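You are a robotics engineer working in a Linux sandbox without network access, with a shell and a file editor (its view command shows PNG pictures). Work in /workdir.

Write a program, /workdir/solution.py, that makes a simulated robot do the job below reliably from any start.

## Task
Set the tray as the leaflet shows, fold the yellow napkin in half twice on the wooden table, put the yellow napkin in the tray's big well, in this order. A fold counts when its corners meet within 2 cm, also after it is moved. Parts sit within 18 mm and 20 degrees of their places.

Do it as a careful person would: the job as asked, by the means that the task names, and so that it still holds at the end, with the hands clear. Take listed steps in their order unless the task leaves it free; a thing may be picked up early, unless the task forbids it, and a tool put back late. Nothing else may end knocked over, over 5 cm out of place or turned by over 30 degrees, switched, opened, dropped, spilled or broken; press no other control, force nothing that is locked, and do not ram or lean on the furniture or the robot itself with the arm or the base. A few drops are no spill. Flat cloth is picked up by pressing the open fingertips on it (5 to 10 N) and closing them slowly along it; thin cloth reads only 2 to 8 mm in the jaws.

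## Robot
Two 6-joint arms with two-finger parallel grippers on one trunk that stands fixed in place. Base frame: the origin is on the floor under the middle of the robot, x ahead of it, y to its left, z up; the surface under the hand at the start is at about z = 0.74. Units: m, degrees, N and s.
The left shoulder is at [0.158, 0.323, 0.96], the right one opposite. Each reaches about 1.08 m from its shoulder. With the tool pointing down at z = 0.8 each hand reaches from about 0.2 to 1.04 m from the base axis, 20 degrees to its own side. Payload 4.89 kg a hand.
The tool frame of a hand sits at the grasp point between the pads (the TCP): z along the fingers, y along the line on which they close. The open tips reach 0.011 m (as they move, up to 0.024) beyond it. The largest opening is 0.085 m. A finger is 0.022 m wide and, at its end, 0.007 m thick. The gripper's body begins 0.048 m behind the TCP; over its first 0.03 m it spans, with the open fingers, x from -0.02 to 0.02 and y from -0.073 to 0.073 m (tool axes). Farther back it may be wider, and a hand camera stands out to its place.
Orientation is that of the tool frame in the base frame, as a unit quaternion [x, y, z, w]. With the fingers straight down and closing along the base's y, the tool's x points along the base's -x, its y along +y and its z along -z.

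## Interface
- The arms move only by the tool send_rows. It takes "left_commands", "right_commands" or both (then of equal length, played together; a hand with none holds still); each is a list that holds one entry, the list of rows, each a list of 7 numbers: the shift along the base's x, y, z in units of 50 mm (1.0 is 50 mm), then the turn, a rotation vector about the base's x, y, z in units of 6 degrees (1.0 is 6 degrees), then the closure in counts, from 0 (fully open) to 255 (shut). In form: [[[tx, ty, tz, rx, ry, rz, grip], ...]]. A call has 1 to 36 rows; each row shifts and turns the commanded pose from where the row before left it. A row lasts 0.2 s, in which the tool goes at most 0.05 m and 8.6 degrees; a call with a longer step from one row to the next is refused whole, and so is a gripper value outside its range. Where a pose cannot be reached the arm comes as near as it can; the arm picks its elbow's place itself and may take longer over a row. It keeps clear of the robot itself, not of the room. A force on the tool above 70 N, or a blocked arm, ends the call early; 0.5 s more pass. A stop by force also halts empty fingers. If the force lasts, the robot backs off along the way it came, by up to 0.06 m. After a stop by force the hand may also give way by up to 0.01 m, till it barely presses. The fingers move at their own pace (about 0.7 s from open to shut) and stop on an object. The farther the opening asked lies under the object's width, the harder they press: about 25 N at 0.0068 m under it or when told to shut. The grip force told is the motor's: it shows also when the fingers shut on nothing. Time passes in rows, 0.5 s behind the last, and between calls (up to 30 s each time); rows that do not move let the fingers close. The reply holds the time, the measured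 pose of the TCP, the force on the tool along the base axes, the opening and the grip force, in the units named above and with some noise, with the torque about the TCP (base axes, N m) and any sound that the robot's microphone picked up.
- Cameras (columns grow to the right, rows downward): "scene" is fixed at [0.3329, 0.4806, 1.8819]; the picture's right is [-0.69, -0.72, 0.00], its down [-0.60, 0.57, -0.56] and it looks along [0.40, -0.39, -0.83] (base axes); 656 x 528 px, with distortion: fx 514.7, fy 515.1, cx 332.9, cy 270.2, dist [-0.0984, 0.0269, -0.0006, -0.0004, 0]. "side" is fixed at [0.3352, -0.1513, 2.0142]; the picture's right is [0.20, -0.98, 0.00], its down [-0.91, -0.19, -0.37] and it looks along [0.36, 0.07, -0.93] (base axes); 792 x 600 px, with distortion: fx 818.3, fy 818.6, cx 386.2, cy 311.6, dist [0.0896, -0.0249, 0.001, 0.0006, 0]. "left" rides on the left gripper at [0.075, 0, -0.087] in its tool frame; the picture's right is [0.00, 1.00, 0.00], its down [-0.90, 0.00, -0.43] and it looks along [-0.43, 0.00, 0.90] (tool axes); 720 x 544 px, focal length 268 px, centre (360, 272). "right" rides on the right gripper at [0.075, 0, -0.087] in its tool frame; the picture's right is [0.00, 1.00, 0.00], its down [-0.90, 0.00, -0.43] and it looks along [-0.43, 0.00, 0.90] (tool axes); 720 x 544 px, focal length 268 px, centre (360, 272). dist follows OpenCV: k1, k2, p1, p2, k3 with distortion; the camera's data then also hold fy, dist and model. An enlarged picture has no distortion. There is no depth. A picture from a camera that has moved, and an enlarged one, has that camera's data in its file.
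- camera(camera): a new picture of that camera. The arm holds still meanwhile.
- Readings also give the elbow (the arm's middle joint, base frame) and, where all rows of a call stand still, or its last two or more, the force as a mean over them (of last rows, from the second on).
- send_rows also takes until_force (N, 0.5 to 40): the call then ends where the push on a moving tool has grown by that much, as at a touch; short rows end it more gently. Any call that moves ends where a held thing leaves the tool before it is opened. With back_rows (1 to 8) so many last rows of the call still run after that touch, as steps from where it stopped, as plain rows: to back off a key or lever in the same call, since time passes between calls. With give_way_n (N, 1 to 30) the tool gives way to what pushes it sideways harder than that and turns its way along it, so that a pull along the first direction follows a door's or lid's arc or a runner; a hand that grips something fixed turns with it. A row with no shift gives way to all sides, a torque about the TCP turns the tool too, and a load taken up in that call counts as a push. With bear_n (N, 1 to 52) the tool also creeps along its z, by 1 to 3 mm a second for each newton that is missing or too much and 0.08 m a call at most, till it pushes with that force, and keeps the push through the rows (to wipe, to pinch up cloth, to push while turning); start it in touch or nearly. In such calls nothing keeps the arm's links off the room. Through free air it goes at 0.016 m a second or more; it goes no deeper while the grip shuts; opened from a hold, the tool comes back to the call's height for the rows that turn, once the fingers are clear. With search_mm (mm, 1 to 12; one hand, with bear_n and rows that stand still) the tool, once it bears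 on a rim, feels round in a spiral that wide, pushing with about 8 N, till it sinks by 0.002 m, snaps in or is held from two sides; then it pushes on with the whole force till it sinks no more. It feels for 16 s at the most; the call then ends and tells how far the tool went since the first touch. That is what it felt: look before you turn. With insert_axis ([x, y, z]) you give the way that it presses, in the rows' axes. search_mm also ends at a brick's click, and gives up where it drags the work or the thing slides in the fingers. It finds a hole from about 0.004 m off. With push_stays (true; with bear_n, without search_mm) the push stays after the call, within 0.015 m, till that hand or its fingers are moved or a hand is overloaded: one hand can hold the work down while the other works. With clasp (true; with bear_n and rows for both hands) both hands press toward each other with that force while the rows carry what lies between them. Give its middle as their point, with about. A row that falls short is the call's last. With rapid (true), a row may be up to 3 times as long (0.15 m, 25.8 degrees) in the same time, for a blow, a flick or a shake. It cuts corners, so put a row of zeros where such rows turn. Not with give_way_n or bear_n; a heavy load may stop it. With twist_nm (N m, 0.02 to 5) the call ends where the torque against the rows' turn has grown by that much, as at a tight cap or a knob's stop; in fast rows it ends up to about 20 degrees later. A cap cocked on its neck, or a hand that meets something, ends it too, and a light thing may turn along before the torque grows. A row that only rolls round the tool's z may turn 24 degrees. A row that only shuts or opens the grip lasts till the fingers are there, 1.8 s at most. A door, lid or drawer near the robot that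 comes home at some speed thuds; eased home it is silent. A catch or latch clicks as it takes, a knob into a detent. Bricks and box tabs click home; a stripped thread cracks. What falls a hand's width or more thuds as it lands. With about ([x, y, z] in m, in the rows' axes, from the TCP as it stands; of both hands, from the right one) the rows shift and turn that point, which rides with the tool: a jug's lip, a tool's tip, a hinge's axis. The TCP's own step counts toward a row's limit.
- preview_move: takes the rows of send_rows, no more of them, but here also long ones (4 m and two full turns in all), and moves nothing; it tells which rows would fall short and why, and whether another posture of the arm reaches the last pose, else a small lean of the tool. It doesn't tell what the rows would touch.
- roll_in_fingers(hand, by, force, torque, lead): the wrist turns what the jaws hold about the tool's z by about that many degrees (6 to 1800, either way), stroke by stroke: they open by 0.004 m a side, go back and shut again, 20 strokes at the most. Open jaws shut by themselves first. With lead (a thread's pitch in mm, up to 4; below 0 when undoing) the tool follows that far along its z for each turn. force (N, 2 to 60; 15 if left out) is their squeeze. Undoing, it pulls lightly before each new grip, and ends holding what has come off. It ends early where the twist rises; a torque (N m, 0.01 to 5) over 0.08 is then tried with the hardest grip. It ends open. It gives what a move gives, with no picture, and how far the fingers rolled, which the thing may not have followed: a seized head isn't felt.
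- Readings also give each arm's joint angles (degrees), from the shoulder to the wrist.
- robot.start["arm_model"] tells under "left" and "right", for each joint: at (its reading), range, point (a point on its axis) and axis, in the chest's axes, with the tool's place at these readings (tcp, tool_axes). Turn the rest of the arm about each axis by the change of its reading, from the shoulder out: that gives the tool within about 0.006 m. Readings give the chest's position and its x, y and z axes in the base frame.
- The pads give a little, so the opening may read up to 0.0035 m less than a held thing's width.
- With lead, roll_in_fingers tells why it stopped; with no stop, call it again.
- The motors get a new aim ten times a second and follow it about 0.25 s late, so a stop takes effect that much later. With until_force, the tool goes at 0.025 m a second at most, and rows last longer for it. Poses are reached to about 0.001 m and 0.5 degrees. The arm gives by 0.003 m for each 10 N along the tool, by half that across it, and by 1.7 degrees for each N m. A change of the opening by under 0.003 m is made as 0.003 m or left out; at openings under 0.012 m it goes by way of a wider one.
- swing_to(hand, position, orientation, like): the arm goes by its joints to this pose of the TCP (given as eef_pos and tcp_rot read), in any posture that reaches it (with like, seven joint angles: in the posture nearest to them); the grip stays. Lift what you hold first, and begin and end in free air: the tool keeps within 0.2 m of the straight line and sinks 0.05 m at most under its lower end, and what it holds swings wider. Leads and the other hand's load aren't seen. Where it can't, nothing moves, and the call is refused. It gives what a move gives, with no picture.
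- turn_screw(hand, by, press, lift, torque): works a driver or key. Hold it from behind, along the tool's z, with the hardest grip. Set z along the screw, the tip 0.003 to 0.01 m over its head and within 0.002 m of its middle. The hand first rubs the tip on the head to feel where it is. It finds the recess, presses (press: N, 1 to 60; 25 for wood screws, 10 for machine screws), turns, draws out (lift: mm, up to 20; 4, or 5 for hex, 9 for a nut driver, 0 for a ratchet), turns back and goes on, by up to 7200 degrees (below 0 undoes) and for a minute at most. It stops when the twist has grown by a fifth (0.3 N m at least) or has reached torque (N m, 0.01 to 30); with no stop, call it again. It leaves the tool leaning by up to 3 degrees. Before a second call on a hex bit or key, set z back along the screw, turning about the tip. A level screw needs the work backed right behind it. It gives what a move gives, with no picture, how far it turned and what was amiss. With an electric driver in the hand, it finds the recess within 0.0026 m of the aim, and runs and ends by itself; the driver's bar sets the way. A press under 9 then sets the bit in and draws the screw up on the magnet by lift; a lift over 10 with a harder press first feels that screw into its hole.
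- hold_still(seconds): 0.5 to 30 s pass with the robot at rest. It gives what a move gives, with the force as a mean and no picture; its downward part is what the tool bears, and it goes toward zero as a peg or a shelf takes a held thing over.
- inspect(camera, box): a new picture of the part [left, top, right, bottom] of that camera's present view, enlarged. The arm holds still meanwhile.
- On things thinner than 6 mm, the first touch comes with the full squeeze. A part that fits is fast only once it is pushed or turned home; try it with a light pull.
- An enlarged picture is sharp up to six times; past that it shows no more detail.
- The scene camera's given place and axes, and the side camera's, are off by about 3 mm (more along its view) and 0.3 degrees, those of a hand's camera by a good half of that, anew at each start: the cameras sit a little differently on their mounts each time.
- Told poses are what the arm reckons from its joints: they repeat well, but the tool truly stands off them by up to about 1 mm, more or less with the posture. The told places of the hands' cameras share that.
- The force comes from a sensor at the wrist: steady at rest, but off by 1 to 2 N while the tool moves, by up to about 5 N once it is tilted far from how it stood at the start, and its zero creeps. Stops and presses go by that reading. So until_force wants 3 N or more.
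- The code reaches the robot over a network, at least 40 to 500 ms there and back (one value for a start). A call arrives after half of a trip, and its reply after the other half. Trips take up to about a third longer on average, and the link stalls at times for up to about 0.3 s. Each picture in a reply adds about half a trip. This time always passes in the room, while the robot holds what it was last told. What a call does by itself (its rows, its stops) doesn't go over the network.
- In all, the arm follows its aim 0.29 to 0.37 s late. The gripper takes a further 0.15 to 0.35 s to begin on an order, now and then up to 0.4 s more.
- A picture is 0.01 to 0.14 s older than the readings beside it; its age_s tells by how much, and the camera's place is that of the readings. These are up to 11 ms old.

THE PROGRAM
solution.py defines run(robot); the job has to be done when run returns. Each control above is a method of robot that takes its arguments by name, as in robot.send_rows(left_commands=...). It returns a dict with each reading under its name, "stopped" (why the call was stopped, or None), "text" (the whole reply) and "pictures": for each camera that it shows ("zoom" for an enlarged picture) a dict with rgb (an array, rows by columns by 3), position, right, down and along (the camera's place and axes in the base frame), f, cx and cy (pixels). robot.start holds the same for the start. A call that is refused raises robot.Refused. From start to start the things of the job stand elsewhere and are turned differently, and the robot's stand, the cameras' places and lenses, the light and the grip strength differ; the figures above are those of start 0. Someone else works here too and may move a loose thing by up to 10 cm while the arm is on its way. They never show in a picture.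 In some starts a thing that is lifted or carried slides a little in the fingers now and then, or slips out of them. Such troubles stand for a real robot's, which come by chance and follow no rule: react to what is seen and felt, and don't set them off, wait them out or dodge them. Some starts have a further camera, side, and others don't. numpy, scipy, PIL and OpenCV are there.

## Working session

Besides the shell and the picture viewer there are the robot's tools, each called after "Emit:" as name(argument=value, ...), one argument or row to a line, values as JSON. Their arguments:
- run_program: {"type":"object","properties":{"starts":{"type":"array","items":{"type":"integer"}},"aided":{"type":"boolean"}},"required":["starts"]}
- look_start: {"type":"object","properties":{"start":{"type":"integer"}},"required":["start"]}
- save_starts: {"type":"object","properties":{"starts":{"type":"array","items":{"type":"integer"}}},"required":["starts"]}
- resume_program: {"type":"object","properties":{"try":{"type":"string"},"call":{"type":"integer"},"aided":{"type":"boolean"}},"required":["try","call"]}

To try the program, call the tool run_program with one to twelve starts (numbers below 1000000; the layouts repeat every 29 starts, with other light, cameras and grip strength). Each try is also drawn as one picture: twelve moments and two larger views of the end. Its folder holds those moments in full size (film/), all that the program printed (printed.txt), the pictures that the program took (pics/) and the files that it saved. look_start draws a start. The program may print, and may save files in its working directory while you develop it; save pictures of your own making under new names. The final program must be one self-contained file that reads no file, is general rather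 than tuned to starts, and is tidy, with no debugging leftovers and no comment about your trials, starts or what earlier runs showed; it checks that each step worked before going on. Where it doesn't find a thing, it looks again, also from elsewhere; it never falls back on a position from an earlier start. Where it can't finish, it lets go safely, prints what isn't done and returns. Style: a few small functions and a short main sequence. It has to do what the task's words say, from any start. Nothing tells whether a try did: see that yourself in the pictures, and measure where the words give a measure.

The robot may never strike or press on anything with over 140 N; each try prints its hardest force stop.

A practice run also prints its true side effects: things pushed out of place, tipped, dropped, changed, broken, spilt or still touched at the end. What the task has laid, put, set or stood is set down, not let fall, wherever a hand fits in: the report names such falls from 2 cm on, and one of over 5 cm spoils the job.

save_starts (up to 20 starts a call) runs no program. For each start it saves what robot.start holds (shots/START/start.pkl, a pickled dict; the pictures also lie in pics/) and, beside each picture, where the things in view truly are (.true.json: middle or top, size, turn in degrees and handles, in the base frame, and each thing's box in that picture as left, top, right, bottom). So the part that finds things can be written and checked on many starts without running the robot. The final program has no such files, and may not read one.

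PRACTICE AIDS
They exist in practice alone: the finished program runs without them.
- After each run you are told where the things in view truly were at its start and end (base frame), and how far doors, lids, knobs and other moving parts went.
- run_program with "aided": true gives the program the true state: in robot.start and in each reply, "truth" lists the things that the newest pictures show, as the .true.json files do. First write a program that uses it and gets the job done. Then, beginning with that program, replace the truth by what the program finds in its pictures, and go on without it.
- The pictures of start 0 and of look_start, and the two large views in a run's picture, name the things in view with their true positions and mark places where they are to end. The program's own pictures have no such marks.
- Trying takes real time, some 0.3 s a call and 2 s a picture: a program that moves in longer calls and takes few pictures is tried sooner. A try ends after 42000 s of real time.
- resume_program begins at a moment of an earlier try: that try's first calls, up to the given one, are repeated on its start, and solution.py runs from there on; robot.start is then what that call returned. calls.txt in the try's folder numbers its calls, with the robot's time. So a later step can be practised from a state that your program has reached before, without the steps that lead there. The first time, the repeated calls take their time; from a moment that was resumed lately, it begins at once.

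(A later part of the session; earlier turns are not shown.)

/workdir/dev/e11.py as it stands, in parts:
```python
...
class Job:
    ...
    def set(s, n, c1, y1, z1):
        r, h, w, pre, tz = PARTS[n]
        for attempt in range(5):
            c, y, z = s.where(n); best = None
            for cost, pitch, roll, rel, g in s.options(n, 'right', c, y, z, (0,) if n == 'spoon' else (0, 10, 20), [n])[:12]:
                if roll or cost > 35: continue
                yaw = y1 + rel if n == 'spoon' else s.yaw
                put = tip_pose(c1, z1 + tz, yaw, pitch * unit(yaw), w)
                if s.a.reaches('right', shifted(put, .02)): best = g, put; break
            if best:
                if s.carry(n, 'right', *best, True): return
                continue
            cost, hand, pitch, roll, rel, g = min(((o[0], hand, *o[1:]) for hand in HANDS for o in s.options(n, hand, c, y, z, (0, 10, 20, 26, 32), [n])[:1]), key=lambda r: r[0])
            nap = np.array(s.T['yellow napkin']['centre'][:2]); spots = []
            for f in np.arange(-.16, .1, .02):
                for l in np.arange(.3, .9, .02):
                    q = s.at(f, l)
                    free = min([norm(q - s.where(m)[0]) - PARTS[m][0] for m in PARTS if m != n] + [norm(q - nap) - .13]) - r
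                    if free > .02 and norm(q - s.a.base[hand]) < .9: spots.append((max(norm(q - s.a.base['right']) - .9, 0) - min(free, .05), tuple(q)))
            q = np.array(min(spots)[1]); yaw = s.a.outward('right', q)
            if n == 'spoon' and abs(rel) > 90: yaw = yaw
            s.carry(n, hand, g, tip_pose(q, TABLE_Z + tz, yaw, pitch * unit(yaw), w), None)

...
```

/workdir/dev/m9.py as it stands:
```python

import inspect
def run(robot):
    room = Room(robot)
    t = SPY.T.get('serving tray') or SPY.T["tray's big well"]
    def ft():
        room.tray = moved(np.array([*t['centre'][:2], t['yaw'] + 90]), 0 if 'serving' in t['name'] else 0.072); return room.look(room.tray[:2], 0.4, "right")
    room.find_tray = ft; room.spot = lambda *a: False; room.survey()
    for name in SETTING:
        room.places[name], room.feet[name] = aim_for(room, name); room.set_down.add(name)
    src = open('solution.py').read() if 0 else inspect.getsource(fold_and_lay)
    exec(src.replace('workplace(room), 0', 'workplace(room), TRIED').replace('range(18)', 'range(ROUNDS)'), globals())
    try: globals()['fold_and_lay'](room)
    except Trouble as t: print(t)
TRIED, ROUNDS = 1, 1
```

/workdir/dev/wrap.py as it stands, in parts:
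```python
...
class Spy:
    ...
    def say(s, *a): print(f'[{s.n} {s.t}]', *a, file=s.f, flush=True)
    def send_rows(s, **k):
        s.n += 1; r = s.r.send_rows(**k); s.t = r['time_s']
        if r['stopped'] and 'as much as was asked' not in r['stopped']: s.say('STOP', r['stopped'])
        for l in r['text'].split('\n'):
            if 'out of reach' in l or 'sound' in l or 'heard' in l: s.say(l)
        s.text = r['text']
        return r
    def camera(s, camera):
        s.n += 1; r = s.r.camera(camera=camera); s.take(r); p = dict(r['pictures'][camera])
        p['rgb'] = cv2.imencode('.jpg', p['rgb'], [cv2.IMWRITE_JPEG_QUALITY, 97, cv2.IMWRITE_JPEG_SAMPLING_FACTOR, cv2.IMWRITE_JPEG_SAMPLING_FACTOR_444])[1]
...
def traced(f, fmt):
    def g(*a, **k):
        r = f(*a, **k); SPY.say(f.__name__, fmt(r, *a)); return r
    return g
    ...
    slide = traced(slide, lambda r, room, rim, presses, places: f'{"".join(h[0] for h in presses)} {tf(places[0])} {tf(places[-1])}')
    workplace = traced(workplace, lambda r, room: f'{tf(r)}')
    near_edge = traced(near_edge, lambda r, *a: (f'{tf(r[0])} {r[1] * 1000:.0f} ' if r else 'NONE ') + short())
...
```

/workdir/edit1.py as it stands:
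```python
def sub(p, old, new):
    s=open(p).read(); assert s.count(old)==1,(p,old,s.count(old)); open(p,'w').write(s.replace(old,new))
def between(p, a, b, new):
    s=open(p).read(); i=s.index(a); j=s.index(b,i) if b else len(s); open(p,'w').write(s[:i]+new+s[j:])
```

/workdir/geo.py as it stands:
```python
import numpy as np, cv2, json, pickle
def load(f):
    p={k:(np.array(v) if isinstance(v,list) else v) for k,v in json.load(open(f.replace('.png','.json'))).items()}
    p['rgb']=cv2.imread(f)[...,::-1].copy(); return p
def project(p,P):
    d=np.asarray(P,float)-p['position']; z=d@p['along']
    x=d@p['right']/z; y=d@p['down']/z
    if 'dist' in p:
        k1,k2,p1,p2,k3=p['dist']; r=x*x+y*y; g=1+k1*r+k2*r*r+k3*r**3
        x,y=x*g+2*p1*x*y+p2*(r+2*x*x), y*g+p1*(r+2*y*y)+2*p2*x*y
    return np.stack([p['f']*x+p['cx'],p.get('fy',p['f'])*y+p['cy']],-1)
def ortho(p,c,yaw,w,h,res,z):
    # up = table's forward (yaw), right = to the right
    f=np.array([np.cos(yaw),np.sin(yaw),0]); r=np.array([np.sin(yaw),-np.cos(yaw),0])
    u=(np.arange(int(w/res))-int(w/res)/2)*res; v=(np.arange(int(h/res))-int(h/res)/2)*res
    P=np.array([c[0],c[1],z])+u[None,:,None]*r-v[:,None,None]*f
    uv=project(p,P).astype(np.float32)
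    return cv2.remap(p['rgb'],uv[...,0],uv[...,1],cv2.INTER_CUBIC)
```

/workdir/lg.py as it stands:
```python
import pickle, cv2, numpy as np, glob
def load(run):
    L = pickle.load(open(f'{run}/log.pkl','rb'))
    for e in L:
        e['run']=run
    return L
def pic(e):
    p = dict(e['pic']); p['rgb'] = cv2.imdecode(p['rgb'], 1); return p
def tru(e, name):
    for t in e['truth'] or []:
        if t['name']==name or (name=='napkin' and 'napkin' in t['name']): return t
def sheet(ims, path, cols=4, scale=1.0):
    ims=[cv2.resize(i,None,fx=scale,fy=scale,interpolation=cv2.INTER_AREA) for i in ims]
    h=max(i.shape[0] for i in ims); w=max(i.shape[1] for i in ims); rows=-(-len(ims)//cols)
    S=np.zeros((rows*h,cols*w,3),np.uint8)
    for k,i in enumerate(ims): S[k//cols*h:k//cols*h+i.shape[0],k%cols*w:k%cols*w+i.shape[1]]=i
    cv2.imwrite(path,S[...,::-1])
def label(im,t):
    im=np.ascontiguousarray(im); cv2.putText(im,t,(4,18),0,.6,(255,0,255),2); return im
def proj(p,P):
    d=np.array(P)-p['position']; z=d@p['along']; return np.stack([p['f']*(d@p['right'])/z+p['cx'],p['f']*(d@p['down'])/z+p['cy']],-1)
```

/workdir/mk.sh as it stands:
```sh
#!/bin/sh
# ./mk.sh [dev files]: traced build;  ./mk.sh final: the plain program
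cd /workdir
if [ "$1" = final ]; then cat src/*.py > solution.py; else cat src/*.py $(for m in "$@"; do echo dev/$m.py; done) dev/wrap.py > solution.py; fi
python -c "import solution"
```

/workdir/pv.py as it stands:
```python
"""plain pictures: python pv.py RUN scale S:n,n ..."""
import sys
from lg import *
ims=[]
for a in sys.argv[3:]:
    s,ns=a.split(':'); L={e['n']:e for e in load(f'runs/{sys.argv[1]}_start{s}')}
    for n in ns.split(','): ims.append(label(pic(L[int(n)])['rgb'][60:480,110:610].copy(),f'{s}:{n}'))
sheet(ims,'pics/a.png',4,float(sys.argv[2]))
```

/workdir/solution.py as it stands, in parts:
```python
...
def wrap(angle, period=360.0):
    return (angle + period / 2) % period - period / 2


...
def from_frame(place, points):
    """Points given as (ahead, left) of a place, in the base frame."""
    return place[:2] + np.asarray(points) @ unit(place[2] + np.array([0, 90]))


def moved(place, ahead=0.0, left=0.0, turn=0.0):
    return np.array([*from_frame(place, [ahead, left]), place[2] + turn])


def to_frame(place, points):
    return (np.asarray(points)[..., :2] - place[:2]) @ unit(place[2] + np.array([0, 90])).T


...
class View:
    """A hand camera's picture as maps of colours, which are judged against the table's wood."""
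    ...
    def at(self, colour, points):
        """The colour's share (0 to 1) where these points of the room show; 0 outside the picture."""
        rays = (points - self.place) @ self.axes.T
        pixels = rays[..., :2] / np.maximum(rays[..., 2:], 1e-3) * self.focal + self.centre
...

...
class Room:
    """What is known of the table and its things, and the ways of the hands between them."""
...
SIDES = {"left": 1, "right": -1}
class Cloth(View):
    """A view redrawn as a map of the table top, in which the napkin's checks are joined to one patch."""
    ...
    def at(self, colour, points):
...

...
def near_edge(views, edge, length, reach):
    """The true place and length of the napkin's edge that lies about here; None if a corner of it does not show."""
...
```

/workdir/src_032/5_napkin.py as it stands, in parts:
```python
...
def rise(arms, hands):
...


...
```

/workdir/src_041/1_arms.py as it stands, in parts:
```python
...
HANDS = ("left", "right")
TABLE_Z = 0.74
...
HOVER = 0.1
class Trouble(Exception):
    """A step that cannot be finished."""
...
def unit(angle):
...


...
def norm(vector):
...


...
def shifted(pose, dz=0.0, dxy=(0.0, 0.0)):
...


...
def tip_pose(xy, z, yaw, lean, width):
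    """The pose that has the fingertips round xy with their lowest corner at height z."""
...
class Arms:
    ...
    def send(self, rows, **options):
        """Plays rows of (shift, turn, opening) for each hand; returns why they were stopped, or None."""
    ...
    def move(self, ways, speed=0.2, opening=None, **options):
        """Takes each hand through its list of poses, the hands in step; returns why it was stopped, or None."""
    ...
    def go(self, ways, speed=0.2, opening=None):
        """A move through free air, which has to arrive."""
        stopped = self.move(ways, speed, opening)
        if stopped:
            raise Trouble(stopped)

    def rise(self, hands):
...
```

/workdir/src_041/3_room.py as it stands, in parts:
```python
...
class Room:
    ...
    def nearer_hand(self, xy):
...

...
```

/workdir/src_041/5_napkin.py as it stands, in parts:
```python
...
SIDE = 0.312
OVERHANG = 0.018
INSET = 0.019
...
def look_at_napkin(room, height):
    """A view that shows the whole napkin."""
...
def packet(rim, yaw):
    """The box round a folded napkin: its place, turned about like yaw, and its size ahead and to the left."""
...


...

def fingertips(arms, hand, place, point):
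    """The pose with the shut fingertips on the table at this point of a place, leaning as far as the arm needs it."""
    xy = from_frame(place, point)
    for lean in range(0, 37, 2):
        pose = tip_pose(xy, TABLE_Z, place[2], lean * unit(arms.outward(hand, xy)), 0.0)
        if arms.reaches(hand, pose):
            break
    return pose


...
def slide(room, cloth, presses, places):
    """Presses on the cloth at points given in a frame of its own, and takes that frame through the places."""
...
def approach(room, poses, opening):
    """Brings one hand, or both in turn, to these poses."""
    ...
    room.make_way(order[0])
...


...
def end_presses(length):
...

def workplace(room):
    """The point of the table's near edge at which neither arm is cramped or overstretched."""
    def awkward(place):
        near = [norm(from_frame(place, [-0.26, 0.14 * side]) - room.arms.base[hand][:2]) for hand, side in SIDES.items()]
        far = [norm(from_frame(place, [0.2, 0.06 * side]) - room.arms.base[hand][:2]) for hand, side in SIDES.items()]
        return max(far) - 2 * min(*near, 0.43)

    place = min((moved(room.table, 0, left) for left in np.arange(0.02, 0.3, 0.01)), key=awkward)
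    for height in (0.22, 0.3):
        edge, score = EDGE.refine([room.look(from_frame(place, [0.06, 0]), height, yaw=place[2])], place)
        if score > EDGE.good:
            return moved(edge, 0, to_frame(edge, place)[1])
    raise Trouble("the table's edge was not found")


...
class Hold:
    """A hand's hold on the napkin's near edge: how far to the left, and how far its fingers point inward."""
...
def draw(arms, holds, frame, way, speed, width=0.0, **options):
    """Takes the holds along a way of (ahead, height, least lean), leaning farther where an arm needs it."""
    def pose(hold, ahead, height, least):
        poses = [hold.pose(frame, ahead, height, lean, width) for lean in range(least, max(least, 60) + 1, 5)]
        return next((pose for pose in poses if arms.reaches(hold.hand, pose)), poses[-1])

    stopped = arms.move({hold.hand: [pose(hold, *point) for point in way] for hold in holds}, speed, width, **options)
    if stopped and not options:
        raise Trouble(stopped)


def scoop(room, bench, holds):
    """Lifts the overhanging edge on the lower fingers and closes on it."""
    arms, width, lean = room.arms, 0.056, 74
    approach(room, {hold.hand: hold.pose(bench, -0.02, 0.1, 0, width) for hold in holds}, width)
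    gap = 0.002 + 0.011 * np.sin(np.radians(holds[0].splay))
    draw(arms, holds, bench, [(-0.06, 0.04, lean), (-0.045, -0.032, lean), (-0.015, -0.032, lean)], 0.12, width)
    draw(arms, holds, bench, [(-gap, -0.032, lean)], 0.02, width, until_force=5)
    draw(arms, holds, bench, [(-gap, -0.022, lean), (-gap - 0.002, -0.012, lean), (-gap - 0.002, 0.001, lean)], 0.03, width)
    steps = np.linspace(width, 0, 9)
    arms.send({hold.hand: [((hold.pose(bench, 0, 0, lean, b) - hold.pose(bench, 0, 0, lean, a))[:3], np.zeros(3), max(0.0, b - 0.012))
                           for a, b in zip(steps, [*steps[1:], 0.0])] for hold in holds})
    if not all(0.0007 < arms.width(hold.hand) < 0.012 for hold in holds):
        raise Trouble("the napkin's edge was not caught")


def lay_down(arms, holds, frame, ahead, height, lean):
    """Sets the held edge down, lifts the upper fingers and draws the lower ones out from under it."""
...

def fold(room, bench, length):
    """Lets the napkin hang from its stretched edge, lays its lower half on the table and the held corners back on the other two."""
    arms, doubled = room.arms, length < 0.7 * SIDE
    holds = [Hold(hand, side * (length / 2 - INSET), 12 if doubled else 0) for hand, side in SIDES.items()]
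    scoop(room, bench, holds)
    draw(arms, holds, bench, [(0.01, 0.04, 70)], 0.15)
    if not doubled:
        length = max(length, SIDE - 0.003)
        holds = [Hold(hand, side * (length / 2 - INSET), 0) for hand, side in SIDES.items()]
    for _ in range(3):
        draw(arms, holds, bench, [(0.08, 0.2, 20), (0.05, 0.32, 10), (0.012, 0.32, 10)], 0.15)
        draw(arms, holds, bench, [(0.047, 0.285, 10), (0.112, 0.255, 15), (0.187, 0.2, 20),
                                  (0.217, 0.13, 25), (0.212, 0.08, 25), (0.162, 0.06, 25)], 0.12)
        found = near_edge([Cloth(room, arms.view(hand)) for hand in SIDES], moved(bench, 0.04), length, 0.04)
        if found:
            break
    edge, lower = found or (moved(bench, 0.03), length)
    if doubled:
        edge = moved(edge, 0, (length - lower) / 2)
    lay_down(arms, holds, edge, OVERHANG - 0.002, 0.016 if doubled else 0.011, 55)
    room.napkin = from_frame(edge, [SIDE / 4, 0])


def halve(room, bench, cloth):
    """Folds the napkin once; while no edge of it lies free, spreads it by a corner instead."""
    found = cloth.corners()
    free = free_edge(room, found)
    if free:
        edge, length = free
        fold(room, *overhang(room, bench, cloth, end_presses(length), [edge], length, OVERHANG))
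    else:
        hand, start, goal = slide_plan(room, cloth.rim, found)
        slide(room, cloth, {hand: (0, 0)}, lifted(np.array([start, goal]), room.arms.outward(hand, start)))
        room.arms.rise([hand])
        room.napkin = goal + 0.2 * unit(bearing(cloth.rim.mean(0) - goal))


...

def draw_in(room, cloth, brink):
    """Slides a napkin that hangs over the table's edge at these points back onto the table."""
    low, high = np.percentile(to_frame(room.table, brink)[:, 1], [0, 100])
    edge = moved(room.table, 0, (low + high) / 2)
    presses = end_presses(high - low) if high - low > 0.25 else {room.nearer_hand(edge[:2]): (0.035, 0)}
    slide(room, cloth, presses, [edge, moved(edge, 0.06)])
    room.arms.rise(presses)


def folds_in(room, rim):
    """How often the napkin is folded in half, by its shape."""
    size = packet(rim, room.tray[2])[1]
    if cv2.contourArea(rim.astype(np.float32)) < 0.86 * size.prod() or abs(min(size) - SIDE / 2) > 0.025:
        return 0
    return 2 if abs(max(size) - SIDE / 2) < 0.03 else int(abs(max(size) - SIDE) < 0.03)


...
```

View /workdir/pics/a.png

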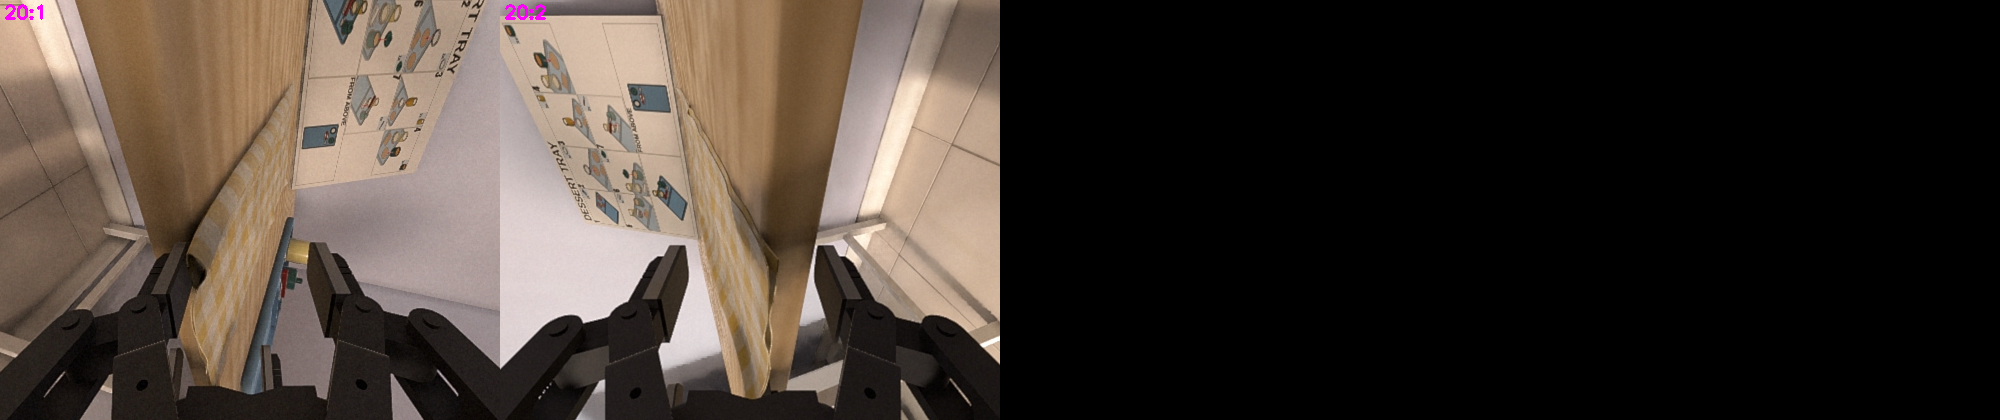

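```bash
cd /workdir; python - <<'E'
import re,glob,ast,numpy as np,pickle
from solution import from_frame,to_frame,unit,wrap
for d in sorted(glob.glob('runs/032_*')+glob.glob('runs/037_*')+glob.glob('runs/041_*')+glob.glob('runs/043_*')):
    s=open(d+'/trace.txt').read()
    m=re.search(r'survey tray \[(.*?)\] table \[(.*?)\] (\S+)',s); w=re.search(r'workplace (\[.*?\])',s)
    if not w: continue
    tray=np.array(m.group(1).split(),float); tb=np.array([*from_frame(tray,np.array(m.group(2).split(),float)),tray[2]+float(m.group(3))]); w=ast.literal_eval(w.group(1))
    T=[t for e in pickle.load(open(d+'/log.pkl','rb')) for t in (e['truth'] or []) if 'table' in t['name']][0]
    c=np.array([*(T.get('centre') or T.get('top'))[:2],T['yaw']+90]); b=from_frame(tb,np.array(w[:2])/1000)
    print(d[5:],round(to_frame(c,b)[0]*1000,1),round(wrap(tb[2]+w[2]-c[2]),1),end=' | ')
print(T)
E
```

```text
032_start0 -297.7 -0.2 | 032_start18 -297.6 -0.7 | 032_start2 -297.3 -0.3 | 032_start3 -296.9 -0.5 | 032_start5 -297.4 -0.3 | 032_start6 -298.0 0.0 | 037_start10 -293.6 0.1 | 037_start11 -297.1 0.0 | 037_start14 -295.8 -0.2 | 037_start15 -297.9 -0.2 | 041_start13 -295.1 -0.6 | 041_start14 -296.0 0.0 | 041_start16 -296.3 0.1 | 041_start17 -300.3 -0.2 | 041_start19 -296.6 -0.2 | 041_start2 -295.7 -0.5 | 043_start20 -294.1 0.2 | {'name': 'wooden table', 'top': [0.897, 0.005, 0.74], 'size': [1.17, 0.575], 'yaw': -90.0}
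```

```bash
cd /workdir; ./mk.sh final; cat > fl.py <<'E'
import re,glob,ast,sys,types,numpy as np,pickle
from solution import *
from lg import pic
import geo
def mk(tb,leaf):
    r=Room.__new__(Room); r.table,r.leaflet=tb,leaf; return r
def flat(views,edge,length,m=0.006):
    out=[]
    for view,side in zip(views,SIDES.values()):
        steps=np.linspace(0.01,0.12,23)
        inner,outer=(from_frame(edge,np.c_[steps,np.full(23,side*(length/2+k))]) for k in (-m,m))
        out.append((view.at('cloth',inner)-view.at('cloth',outer)).mean())
    return np.round(out,2).tolist()
def ev(tag,room,pics,bench,length,extra=''):
    views=[Cloth(room,View(p)) for p in pics]; f=near_edge(views,moved(bench,0.04),length,0.04)
    print(tag,None if f is None else f"{f[1]*1000:.0f} {wrap(f[0][2]-bench[2]):.1f} {flat(views,*f)} {flat(views,*f,0.009)}",extra)
for d in sorted(sum((glob.glob(f'runs/{r}_*') for r in sys.argv[1:]),[])):
    s=open(d+'/trace.txt').read()
    m=re.search(r'survey tray \[(.*?)\] table \[(.*?)\] (\S+) leaflet \[(.*?)\]',s); w=re.search(r'workplace (\[.*?\])',s)
    if not w: continue
    A=lambda k:np.array(m.group(k).split(),float)
    tray=A(1); tb=np.array([*from_frame(tray,A(2)),tray[2]+float(m.group(3))]); room=mk(tb,np.array([*from_frame(tray,A(4)+[.1,0]),tray[2]]))
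    L=[e for e in pickle.load(open(d+'/log.pkl','rb')) if e['tag'].startswith('fold<') or 'listcomp><fold<' in e['tag']]
    for a,b in zip(L[::2],L[1::2]):
        c=(np.array(a['pic']['position'])+b['pic']['position'])[:2]/2; bench=moved(tb,-0.008,to_frame(tb,c)[1])
        ev(d[5:]+(' F2' if 'quarter' in b['tag'] else ' F1'),room,[pic(a),pic(b)],bench,.156 if 'quarter' in b['tag'] else .309)
for s,tb,pairs in ((24,[.948-.2875,-.045,0],[(309,310,.309),(343,344,.17),(347,348,.17)]),(20,[.897-.2875,.005,0],[(286,287,.309)])):
    tb=np.array(tb); room=mk(tb,moved(tb,.6))
    for i,j,l in pairs:
        P=[geo.load(f'runs/042_start{s}/pics/{i}_left.png'),geo.load(f'runs/042_start{s}/pics/{j}_right.png')]
        ev(f'042_{s} {i}',room,P,moved(tb,-.008,to_frame(tb,(P[0]['position']+P[1]['position'])[:2]/2)[1]),l)
E
python fl.py 027 032 037 041 | sort -k2,2 -s; grep -ho "look_at_napkin [12] \[[^]]*\] \[[^]]*\] [0-9.]*" runs/0{32,37,41}_*/trace.txt | awk '{print $2,$6,$7,$8}' | sort | tr -d '[],' | tr '\n' ';'
```

```text
042_20 286 308 0.5 [1.0, 1.0] [1.0, 1.0] 
042_24 309 302 2.9 [0.5099999904632568, 0.18000000715255737] [0.8199999928474426, 0.3499999940395355] 
042_24 343 152 5.1 [0.6600000262260437, 0.07999999821186066] [0.8799999952316284, 0.20000000298023224] 
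042_24 347 156 4.2 [0.7300000190734863, 0.14000000059604645] [0.9200000166893005, 0.27000001072883606] 
027_start1 F1 314 0.1 [1.0, 1.0] [1.0, 1.0] 
027_start12 F1 312 -1.2 [1.0, 1.0] [1.0, 1.0] 
027_start18 F1 314 1.4 [1.0, 1.0] [1.0, 1.0] 
027_start3 F1 312 -0.6 [0.8500000238418579, 1.0] [0.8999999761581421, 1.0] 
027_start4 F1 310 -0.1 [1.0, 1.0] [1.0, 1.0] 
027_start6 F1 312 -0.5 [1.0, 0.6600000262260437] [1.0, 1.0] 
027_start9 F1 301 3.1 [1.0, 0.9700000286102295] [1.0, 1.0] 
032_start0 F1 312 -0.6 [1.0, 1.0] [1.0, 1.0] 
032_start18 F1 314 0.4 [0.9700000286102295, 1.0] [1.0, 1.0] 
032_start2 F1 313 1.8 [1.0, 1.0] [1.0, 1.0] 
032_start3 F1 313 0.6 [0.8899999856948853, 1.0] [0.9300000071525574, 1.0] 
032_start5 F1 309 3.4 [1.0, 1.0] [1.0, 1.0] 
032_start6 F1 300 1.1 [0.8799999952316284, 0.7699999809265137] [1.0, 1.0] 
037_start10 F1 316 -0.9 [1.0, 1.0] [1.0, 1.0] 
037_start11 F1 312 -1.1 [1.0, 1.0] [1.0, 1.0] 
037_start14 F1 311 -0.7 [1.0, 1.0] [1.0, 1.0] 
037_start15 F1 308 1.2 [1.0, 0.9800000190734863] [1.0, 1.0] 
041_start13 F1 309 -0.3 [1.0, 1.0] [1.0, 1.0] 
041_start14 F1 311 -1.8 [1.0, 1.0] [1.0, 1.0] 
041_start16 F1 310 -0.4 [1.0, 1.0] [1.0, 1.0] 
041_start17 F1 312 -0.5 [1.0, 1.0] [1.0, 1.0] 
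041_start19 F1 314 0.3 [0.9800000190734863, 1.0] [1.0, 1.0] 
041_start2 F1 315 0.6 [1.0, 1.0] [1.0, 1.0] 
027_start1 F2 146 0.5 [1.0, 0.38999998569488525] [1.0, 0.75] 
027_start12 F2 148 1.4 [1.0, 0.9800000190734863] [1.0, 1.0] 
027_start18 F2 148 -5.8 [0.9800000190734863, 1.0] [1.0, 1.0] 
027_start3 F2 150 -3.7 [1.0, 0.949999988079071] [1.0, 1.0] 
027_start4 F2 157 0.1 [0.9399999976158142, 0.800000011920929] [1.0, 1.0] 
027_start6 F2 154 -1.6 [1.0, 0.7400000095367432] [1.0, 0.9700000286102295] 
027_start9 F2 152 -1.5 [1.0, 1.0] [1.0, 1.0] 
032_start0 F2 155 -0.4 [1.0, 1.0] [1.0, 1.0] 
032_start18 F2 152 -2.5 [0.9900000095367432, 0.9100000262260437] [1.0, 1.0] 
032_start2 F2 150 0.1 [0.9300000071525574, 0.6000000238418579] [1.0, 0.8199999928474426] 
032_start3 F2 153 -2.0 [1.0, 0.9700000286102295] [1.0, 1.0] 
032_start5 F2 156 0.9 [1.0, 1.0] [1.0, 1.0] 
032_start6 F2 153 0.1 [0.8500000238418579, 0.6700000166893005] [1.0, 1.0] 
037_start10 F2 152 -2.0 [1.0, 1.0] [1.0, 1.0] 
037_start11 F2 154 -3.7 [1.0, 1.0] [1.0, 1.0] 
037_start14 F2 152 -1.0 [1.0, 0.8999999761581421] [1.0, 1.0] 
037_start15 F2 152 -1.7 [1.0, 0.9300000071525574] [1.0, 1.0] 
041_start13 F2 150 -1.7 [1.0, 0.9900000095367432] [1.0, 1.0] 
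041_start14 F2 147 -1.4 [1.0, 0.8799999952316284] [1.0, 1.0] 
041_start16 F2 153 -0.4 [0.8399999737739563, 0.8600000143051147] [1.0, 1.0] 
041_start17 F2 157 -4.5 [0.9200000166893005, 1.0] [1.0, 1.0] 
041_start19 F2 157 -3.5 [0.9700000286102295, 1.0] [1.0, 1.0] 
041_start2 F2 153 3.7 [0.3100000023841858, 0.4699999988079071] [0.9599999785423279, 0.8100000023841858] 
1 153 313 0.97;1 154 317 0.97;1 155 314 0.97;1 155 315 0.96;1 155 317 0.96;1 155 318 0.97;1 156 314 0.97;1 156 318 0.97;1 157 312 0.96;1 157 318 0.96;1 157 319 0.97;1 158 320 0.96;1 158 320 0.96;1 158 320 0.97;1 159 320 0.96;1 160 317 0.92;1 172 332 0.91;2 157 158 0.96;2 157 160 0.97;2 158 160 0.97;2 158 162 0.97;2 158 163 0.96;2 158 165 0.96;2 159 165 0.96;2 160 160 0.96;2 160 161 0.95;2 160 164 0.97;2 160 166 0.97;2 162 166 0.95;2 163 163 0.96;2 163 165 0.92;2 164 161 0.96;2 164 164 0.96;2 164 165 0.94;2 164 166 0.96;2 164 166 0.96;2 164 170 0.95;2 166 163 0.96;2 166 165 0.96;2 166 166 0.93;2 166 168 0.95;2 166 170 0.95;2 168 167 0.95;2 168 167 0.96;2 169 168 0.93;2 169 170 0.92;2 169 172 0.88;2 170 166 0.93;2 170 166 0.95;
```

```bash
cd /workdir; python - <<'E'
from edit1 import sub, between
p='src/5_napkin.py'
sub(p,'''def fingertips(arms, hand, place, point):''','''def lies_flat(views, edge, length):
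    """Whether both sides of the napkin run straight back from the corners of this edge."""
    def fit(view, side):
        inner, outer = (from_frame(edge, [[ahead, side * (length / 2 + out)] for ahead in np.linspace(0.01, 0.12, 23)])
                        for out in (-0.009, 0.009))
        return np.mean(view.at("cloth", inner) - view.at("cloth", outer))

    return min(map(fit, views, SIDES.values())) > 0.7


def fingertips(arms, hand, place, point):''')
sub(p,'''def workplace(room):''','''def felt_edge(room, edge):
    """The seen edge of the table, moved to where a fingertip gently meets it."""
    arms, hand = room.arms, room.nearer_hand(edge[:2])
    pose = tip_pose(from_frame(edge, [-0.028, 0]), TABLE_Z - 0.016, edge[2], (0, 0), 0.0)
    approach(room, {hand: shifted(pose, HOVER)}, 0.0)
    arms.go({hand: [shifted(pose, 0.03)]}, 0.1)
    if arms.move({hand: [pose]}, 0.025, until_force=4):
        raise Trouble("the table's edge is not where it was seen")
    if arms.move({hand: [shifted(pose, 0, 0.028 * unit(edge[2]))]}, 0.006, until_force=3):
        edge = moved(edge, to_frame(edge, arms.pose(hand))[0] + 0.011)
    arms.go({hand: [pose, shifted(pose, HOVER)]}, 0.1)
    return edge


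def workplace(room):''')
sub(p,'''            return moved(edge, 0, to_frame(edge, place)[1])''','''            return felt_edge(room, moved(edge, 0, to_frame(edge, place)[1]))''')
sub(p,'''    if stopped and not options:
        raise Trouble(stopped)
''','''    if stopped:
        raise Trouble(stopped)
''')
sub(p,'''    draw(arms, holds, bench, [(-gap, -0.032, lean)], 0.02, width, until_force=5)
    draw(arms, holds, bench, [(-gap, -0.022, lean), (-gap - 0.002, -0.012, lean), (-gap - 0.002, 0.001, lean)], 0.03, width)
''','''    draw(arms, holds, bench, [(-gap, -0.032, lean), (-gap, -0.022, lean), (-gap - 0.002, -0.012, lean), (-gap - 0.002, 0.001, lean)],
         0.025, width, until_force=12)
''')
sub(p,'''    for _ in range(3):
        draw(arms, holds, bench, [(0.08, 0.2, 20)''','''    for attempt in range(5):
        draw(arms, holds, bench, [(0.08, 0.2, 20)''')
sub(p,'''        found = near_edge([Cloth(room, arms.view(hand)) for hand in SIDES], moved(bench, 0.04), length, 0.04)
        if found:
            break
''','''        views = [Cloth(room, arms.view(hand)) for hand in SIDES]
        found = near_edge(views, moved(bench, 0.04), length, 0.04)
        if found and lies_flat(views, *found) and (doubled or attempt > 1 or found[1] > SIDE - 0.008):
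            break
''')
between(p,'def draw_in(room, cloth, brink):','def folds_in','''def draw_in(room, cloth, brink, folded):
    """Slides a napkin that hangs over the table's edge at these points back onto the table."""
    low, high = np.percentile(to_frame(room.table, brink)[:, 1], [0, 100])
    place, presses = moved(room.table, 0, (low + high) / 2), end_presses(high - low)
    if high - low < 0.25:
        middle, size = packet(cloth.rim, room.table[2])
        place = moved(middle, size[0] / 2 - 0.05) if folded else moved(place, 0.035)
        presses = {room.nearer_hand(place[:2]): (0, 0)}
    slide(room, cloth, presses, [place, moved(place, 0.055)])
    room.arms.rise(presses)


''')
sub(p,'draw_in(room, cloth, brink)\n            else','draw_in(room, cloth, brink, tried > 1)\n            else')
sub('dev/wrap.py',"    workplace = traced(workplace,","""    lies_flat = traced(lies_flat, lambda r, *a: f'{r}')
    felt_edge = traced(felt_edge, lambda r, room, e: f"{to_frame(e, r)[0] * 1000:.1f} true {[round(to_frame(np.array([*t['top'][:2], t['yaw'] + 90]), r)[0] * 1000, 1) for k, t in SPY.T.items() if 'table' in k]} {[l for l in SPY.last if 'ft_force' in l]}")
    workplace = traced(workplace,""")
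sub('dev/wrap.py',"        s.text = r['text']\n","        s.text = r['text']\n        if r['stopped']: s.last = r['text'].split('\\n')\n")
E
cat > dev/m11.py <<'E'

def run(robot):
    room = Room(robot); arms = room.arms
    room.tray = np.array([0.875, -0.37, 0.]); room.table = np.array([.948 - .2925, -.045, 0.]); room.leaflet = moved(room.table, .4, .07)
    arms.opening = dict(left=0., right=0.)
    mid = (arms.pose('left') + arms.pose('right'))[:2] / 2
    bench = np.array([.948 - .297, mid[1], 0.]); length = norm((arms.pose('left') - arms.pose('right'))[:2]) + 2 * INSET
    SPY.say(bench, length)
    globals()['scoop'] = lambda *a: None
    d0 = draw
    globals()['draw'] = lambda arms, holds, fr, way, *a, **k: None if way == [(0.01, 0.04, 70)] else d0(arms, holds, fr, way, *a, **k)
    fold(room, bench, length)
    look_at_napkin(room, .34)
    for _ in range(2): workplace(room)
E
./mk.sh m11
```

```text
(no output)
```

Emit:
resume_program(
  try="runs/042_start24",
  call=269,
  aided=true,
)

```text
start 24: the program ran to its end; ended at 594 s after 42 calls; force stops 0; side effects: none; picture: runs/045_start24/film.png
truly, at the start (base frame, m): small saucer middle [0.803, 0.284, 0.745], turned -122.0 degrees; small pudding glass middle [0.815, 0.18, 0.774], turned -167.0 degrees; crumb pot middle [0.715, 0.336, 0.757], turned -80.0 degrees; spoon rest middle [0.892, 0.281, 0.746], turned 132.0 degrees; crumb pot lid middle [0.789, 0.369, 0.753], turned -3.0 degrees; red sundae spoon middle [0.94, 0.403, 0.746], turned -30.0 degrees; yellow napkin middle [0.84, -0.047, 0.755], its own corners [[0.892, -0.025, 0.741], [0.87, -0.116, 0.777], [0.768, -0.151, 0.741], [0.804, 0.077, 0.745]], 35% lying open; wooden table top [0.948, -0.045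, 0.74], turned -90.0 degrees; tray's big well top [0.803, -0.37, 0.745], turned -90.0 degrees; serving tray middle [0.875, -0.37, 0.749], turned -90.0 degrees
truly, at the end (base frame, m): small saucer middle [1.002, -0.32, 0.749], turned -153.0 degrees; small pudding glass middle [1.003, -0.32, 0.783], turned 148.0 degrees; crumb pot middle [1.002, -0.42, 0.762], turned -110.0 degrees; spoon rest middle [0.938, -0.37, 0.751], turned 90.0 degrees; crumb pot lid middle [1.001, -0.42, 0.787], turned -63.0 degrees; red sundae spoon middle [0.938, -0.388, 0.76], turned -90.0 degrees; yellow napkin middle [0.758, 0.009, 0.742], its own corners [[0.678, 0.165, 0.741], [0.68, -0.143, 0.741], [0.691, -0.15, 0.746], [0.681, 0.161, 0.745]], 50% lying open; wooden table top [0.948, -0.045, 0.74], turned -90.0 degrees; tray's big well top [0.803, -0.37, 0.745], turned -90.0 degrees
```

```bash
cd /workdir; cut -c1-260 runs/045_start24/trace.txt
```

```text
[0 0] [ 0.651  -0.0031  0.    ] 0.30940066322689774
[4 507.3] near_edge [38, 55, 2] 307 [[37, 205, 1], [43, -97, 2], [150, -114, 74], [148, 194, 79]]
[4 507.3] lies_flat False
[8 516.0] near_edge [35, 53, 2] 307 [[33, 204, 1], [40, -99, 2], [151, -114, 73], [148, 194, 78]]
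[8 516.0] lies_flat False
[12 524.6] near_edge [35, 53, 2] 306 [[34, 205, 1], [39, -99, 2], [151, -114, 74], [148, 194, 79]]
[12 524.6] lies_flat False
[16 533.2] near_edge [35, 53, 2] 306 [[35, 205, 1], [40, -100, 2], [152, -113, 74], [148, 194, 79]]
[16 533.2] lies_flat False
[20 541.9] near_edge [34, 53, 1] 307 [[34, 205, 1], [38, -100, 2], [151, -114, 73], [148, 194, 79]]
[20 541.9] lies_flat False
[27 559.5] look_at_napkin 1 [103, 51, 1] [157, 325] 0.96 C [[23, 210, 1], [25, -98, 1], [35, -105, 6], [26, 206, 5]] 03:6 12:14 01:308 32:311 02:315 13:304 top 0.753
[35 579.5] felt_edge -1.1 true [np.float64(-298.1)] ['left_ft_force: [-0.2, -0.7, 0.8]', 'right_ft_force: [-0.6, -0.2, -0.7]']
[35 579.5] workplace [-6, 40, 0]
[42 594.2] felt_edge -1.1 true [np.float64(-298.1)] ['left_ft_force: [0.1, -0.7, 0.8]', 'right_ft_force: [0.1, 0.5, 0.1]']
[42 594.2] workplace [-6, 40, 0]
[42 594.2] real 504
```

```bash
cd /workdir; python pv.py 045 1 24:3,4,20,27; python - <<'E'
import pickle,numpy as np
from solution import *
from lg import pic
L={e['n']:e for e in pickle.load(open('runs/045_start24/log.pkl','rb'))}
r=Room.__new__(Room); r.table=np.array([.948-.2925,-.045,0.]); r.leaflet=moved(r.table,.4,.07)
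for a in (3,19):
    v=[Cloth(r,View(pic(L[k]))) for k in (a,a+1)]; e,l=near_edge.__closure__ and (moved(r.table,.035,.053,2),.307)
    for view,side in zip(v,(1,-1)):
        out=np.arange(-.03,.03,.001)
        print(a,side,[int(round((view.at('cloth',from_frame(e,[[u,side*(l/2+o)] for o in out])).sum()-30))) for u in np.arange(.01,.16,.01)])
E
```

```text
3 1 [0, -1, 1, -1, -2, 0, -2, -3, -3, -3, -6, -6, -6, -9, -7]
3 -1 [-4, -7, -7, -3, 0, 2, 5, 9, 11, 12, 14, 16, 17, 16, 19]
19 1 [0, -1, 1, -1, -2, -2, -2, -3, -3, -3, -6, -6, -6, -9, -7]
19 -1 [-4, -3, -5, -2, 2, 3, 7, 9, 11, 14, 14, 16, 17, 18, 19]
```

View /workdir/pics/a.png

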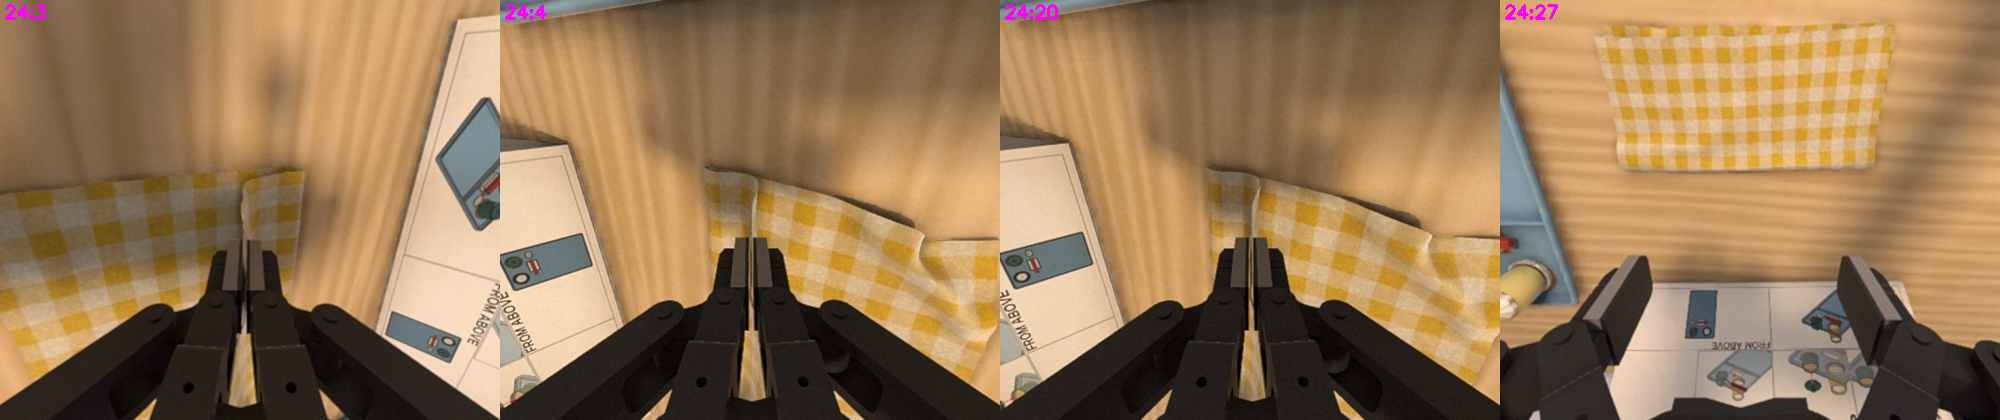

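```bash
cd /workdir; cat > dev/m12.py <<'E'

def run(robot):
    room = Room(robot); arms = room.arms
    room.tray = np.array([0.875, -0.37, 0.]); room.table = np.array([.948 - .2925, -.045, 0.]); room.leaflet = moved(room.table, .4, .07)
    arms.opening = dict(left=0., right=0.)
    mid = (arms.pose('left') + arms.pose('right'))[:2] / 2
    bench = np.array([.948 - .297, mid[1], 0.]); length = .309
    holds = [Hold(hand, side * (length / 2 - INSET), 0) for hand, side in SIDES.items()]
    def lay(tag):
        draw(arms, holds, bench, [(0.012, 0.32, 10)], 0.15); robot.hold_still(seconds=1.0)
        draw(arms, holds, bench, [(0.047, 0.285, 10), (0.112, 0.255, 15), (0.187, 0.2, 20), (0.217, 0.13, 25), (0.212, 0.08, 25), (0.162, 0.06, 25)], 0.12)
        views = [Cloth(room, arms.view(hand)) for hand in SIDES]; SPY.say(tag)
        found = near_edge(views, moved(bench, 0.04), length, 0.04)
        return found and lies_flat(views, *found)
    def up(): draw(arms, holds, bench, [(0.08, 0.2, 20), (0.05, 0.32, 10)], 0.15)
    up(); draw(arms, holds, bench, [(0.05, 0.37, 10), (0.05, 0.325, 10)] * 4, 0.24)
    if lay('gentle vertical'): return
    up(); draw(arms, holds, bench, [(0.095, 0.34, 10), (0.05, 0.34, 10)] * 4, 0.24)
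    if lay('gentle swing'): return
    draw(arms, holds, bench, [(0.08, 0.2, 20), (0.03, 0.3, 10), (0.03, 0.25, 10), (0.16, 0.12, 20), (0.26, 0.06, 30)], 0.12); up()
    if lay('drag'): return
    up(); draw(arms, holds, bench, [(0.05, 0.33, 10)], 0.15)
    arms.send({h: [(np.array([0, 0, z]), np.zeros(3), 0.) for z in (0.12, 0, -0.12, 0) * 3] for h in HANDS}, rapid=True)
    if lay('rapid'): return
E
./mk.sh m12
```

```text
(no output)
```

Emit:
resume_program(
  try="runs/042_start24",
  call=269,
  aided=true,
)

```text
start 24: the program ran to its end; ended at 526 s after 14 calls; force stops 0; side effects: napkin is still touched; picture: runs/046_start24/film.png
truly, at the start (base frame, m): small saucer middle [0.803, 0.284, 0.745], turned -122.0 degrees; small pudding glass middle [0.815, 0.18, 0.774], turned -167.0 degrees; crumb pot middle [0.715, 0.336, 0.757], turned -80.0 degrees; spoon rest middle [0.892, 0.281, 0.746], turned 132.0 degrees; crumb pot lid middle [0.789, 0.369, 0.753], turned -3.0 degrees; red sundae spoon middle [0.94, 0.403, 0.746], turned -30.0 degrees; yellow napkin middle [0.84, -0.047, 0.755], its own corners [[0.892, -0.025, 0.741], [0.87, -0.116, 0.777], [0.768, -0.151, 0.741], [0.804, 0.077, 0.745]], 35% lying open; wooden table top [0.948, -0.045, 0.74], turned -90.0 degrees; tray's big well top [0.803, -0.37, 0.745], turned -90.0 degrees; serving tray middle [0.875, -0.37, 0.749], turned -90.0 degrees
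truly, at the end (base frame, m): small saucer middle [1.002, -0.32, 0.749], turned -153.0 degrees; small pudding glass middle [1.003, -0.32, 0.783], turned 148.0 degrees; crumb pot middle [1.002, -0.42, 0.762], turned -110.0 degrees; spoon rest middle [0.938, -0.37, 0.751], turned 90.0 degrees; crumb pot lid middle [1.001, -0.42, 0.787], turned -63.0 degrees; red sundae spoon middle [0.938, -0.388, 0.76], turned -90.0 degrees; yellow napkin middle [0.795, -0.001, 0.751], its own corners [[0.684, 0.157, 0.741], [0.686, -0.148, 0.743], [0.807, -0.158, 0.813], [0.804, 0.148, 0.819]], 61% lying open; wooden table top [0.948, -0.045, 0.74], turned -90.0 degrees; tray's big well top [0.803, -0.37, 0.745], turned -90.0 degrees; serving tray middle [0.875, -0.37, 0.749], turned -90.0 degrees; tray leaflet middle [1.114, 0.045, 0.873], turned -89.0 degrees
```

```bash
cd /workdir; cut -c1-200 runs/046_start24/trace.txt
```

```text
[7 512.3] gentle vertical
[7 512.3] near_edge [31, 53, 3] 305 [[29, 203, 1], [38, -99, 2], [152, -114, 73], [148, 193, 79]]
[7 512.3] lies_flat False
[14 526.0] gentle swing
[14 526.0] near_edge [28, 51, 1] 308 [[29, 202, 1], [31, -103, 3], [151, -113, 73], [148, 193, 79]]
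[14 526.0] lies_flat True
[14 526.0] real 313
```

```bash
cd /workdir; python - <<'E'
from edit1 import sub, between
p='src/5_napkin.py'
between(p,'def fold(room, bench, length):','def halve','''def lay_out(room, bench, holds, length, shake):
    """Lets the held napkin hang and lays its lower half on the table; returns that half's edge, and whether it lies flat."""
    arms = room.arms
    draw(arms, holds, bench, [(0.08, 0.2, 20), (0.05, 0.32, 10), (0.012, 0.32, 10)], 0.15)
    if shake:
        draw(arms, holds, bench, [(0.05, 0.34, 10), (0.095, 0.34, 10)] * 4 + [(0.05, 0.34, 10)] + [(0.012, 0.32, 10)] * 8, 0.24)
    draw(arms, holds, bench, [(0.047, 0.285, 10), (0.112, 0.255, 15), (0.187, 0.2, 20),
                              (0.217, 0.13, 25), (0.212, 0.08, 25), (0.162, 0.06, 25)], 0.12)
    views = [Cloth(room, arms.view(hand)) for hand in SIDES]
    found = near_edge(views, moved(bench, 0.04), length, 0.04)
    return found or (moved(bench, 0.03), length), bool(found) and lies_flat(views, *found)


def fold(room, bench, length):
    """Takes the overhanging edge, stretches it, lays the napkin out and sets the held corners on the other two."""
    arms, doubled = room.arms, length < 0.7 * SIDE
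    holds = [Hold(hand, side * (length / 2 - INSET), 12 if doubled else 0) for hand, side in SIDES.items()]
    scoop(room, bench, holds)
    draw(arms, holds, bench, [(0.01, 0.04, 70)], 0.15)
    if not doubled:
        length = max(length, SIDE - 0.003)
        holds = [Hold(hand, side * (length / 2 - INSET), 0) for hand, side in SIDES.items()]
    for attempt in range(5):
        (edge, lower), flat = lay_out(room, bench, holds, length, shake=attempt > 0)
        if flat and (doubled or attempt > 1 or lower > SIDE - 0.008):
            break
    if doubled:
        edge = moved(edge, 0, (length - lower) / 2)
    lay_down(arms, holds, edge, OVERHANG - 0.002, 0.016 if doubled else 0.011, 55)
    room.napkin = from_frame(edge, [SIDE / 4, 0])


''')
s=open('dev/m9.py').read().replace('TRIED, ROUNDS = 1, 1','TRIED, ROUNDS = 2, 7').replace("'workplace(room), TRIED'","'np.array([.599, .017, 0.]), TRIED'")
open('dev/m13.py','w').write(s)
E
./mk.sh m13
```

```text
(no output)
```

Emit:
resume_program(
  try="runs/042_start20",
  call=277,
  aided=true,
)

```text
start 20: the program ran to its end; ended at 735 s after 81 calls; force stops 1, the hardest at 87 N; side effects: none; picture: runs/047_start20/film.png
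truly, at the start (base frame, m): small saucer middle [0.928, 0.177, 0.745], turned 124.0 degrees; small pudding glass middle [0.737, 0.242, 0.774], turned -53.0 degrees; crumb pot middle [0.706, 0.418, 0.757], turned -157.0 degrees; spoon rest middle [0.831, 0.215, 0.746], turned -112.0 degrees; crumb pot lid middle [0.85, 0.442, 0.753], turned -176.0 degrees; red sundae spoon middle [0.999, 0.377, 0.746], turned -103.0 degrees; yellow napkin middle [0.803, -0.031, 0.756], its own corners [[0.829, -0.002, 0.741], [0.876, -0.059, 0.748], [0.774, -0.124, 0.74], [0.748, 0.07, 0.741]], 31% lying open; wooden table top [0.897, 0.005, 0.74], turned -90.0 degrees; tray's big well top [0.753, -0.32, 0.745], turned -90.0 degrees; serving tray middle [0.825, -0.32, 0.749], turned -90.0 degrees
truly, at the end (base frame, m): small saucer middle [0.957, -0.27, 0.749], turned 94.0 degrees; small pudding glass middle [0.957, -0.271, 0.783], turned -83.0 degrees; crumb pot middle [0.958, -0.37, 0.762], turned 172.0 degrees; spoon rest middle [0.892, -0.321, 0.751], turned -90.0 degrees; crumb pot lid middle [0.956, -0.37, 0.787], turned 124.0 degrees; red sundae spoon middle [0.892, -0.341, 0.76], turned -90.0 degrees; yellow napkin middle [0.75, -0.313, 0.75], its own corners [[0.685, -0.238, 0.747], [0.685, -0.234, 0.746], [0.681, -0.236, 0.746], [0.687, -0.242, 0.751]], 25% lying open; wooden table top [0.897, 0.005, 0.74], turned -90.0 degrees; tray's big well top [0.753, -0.32, 0.745], turned -90.0 degrees; serving tray middle [0.825, -0.32, 0.749], turned -90.0 degrees
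```

```bash
cd /workdir; grep -v "scoop\|corners" runs/047_start20/trace.txt | sed 's/, /,/g' | cut -c1-220
```

```text
[8 573.3] survey tray [ 0.825 -0.32   0.   ] table [-0.218  0.315] 0.4 leaflet [0.172 0.397] 
[12 579.5] look_at_napkin 1 [149,12,0] [290,158] 0.97 C [[-20,-63,-2],[290,-60,1],[290,-62,7],[-20,-61,2]] 03:4 12:6 01:310 32:310 02:310 13:310 top 0.752
[17 588.5] slide l [244,12,0] [299,12,0]
[24 596.5] look_at_napkin 1 [190,13,0] [316,157] 0.97 C [[29,-61,1],[343,-62,1],[343,-63,7],[30,-59,3]] 03:3 12:6 01:314 32:313 02:314 13:313 top 0.752
[33 621.1] slide lr [32,12,0] [17,22,0]
[34 621.1] near_edge [15,23,0] 153 [[16,-54,1],[329,-54,1],[329,-55,7],[16,-51,3]]
[43 648.1] held [[-29,-50,6],[284,-59,1],[284,-60,7],[-28,-48,6]] [2.0,2.0]
[48 658.2] near_edge [19,22,0] 154 [[146,-51,74],[17,-53,2],[21,-58,1],[148,-48,72]]
[48 658.2] lies_flat True
[55 676.9] look_at_napkin 2 [100,21,0] [160,156] 0.97 C [[18,-54,2],[17,-53,1],[21,-58,1],[20,-51,5]] 03:5 12:6 01:2 32:8 02:5 13:5 top 0.751
[63 693.8] slide r [20,21,0] [17,22,0]
[64 693.8] near_edge [17,24,-1] 155 [[16,-53,2],[15,-52,1],[19,-58,1],[18,-52,5]]
[71 711.7] held [[-37,-50,9],[-37,-49,8],[-33,-54,6],[-35,-48,9]] [85.1,4.0]
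[81 734.9] look_at_napkin 2 [148,-307,0] [164,168] 0.92 C [[76,-234,7],[76,-230,6],[72,-232,6],[78,-238,11]] 03:6 12:4 01:4 32:10 02:5 13:10 top 0.76
[81 734.9] real 1138
```

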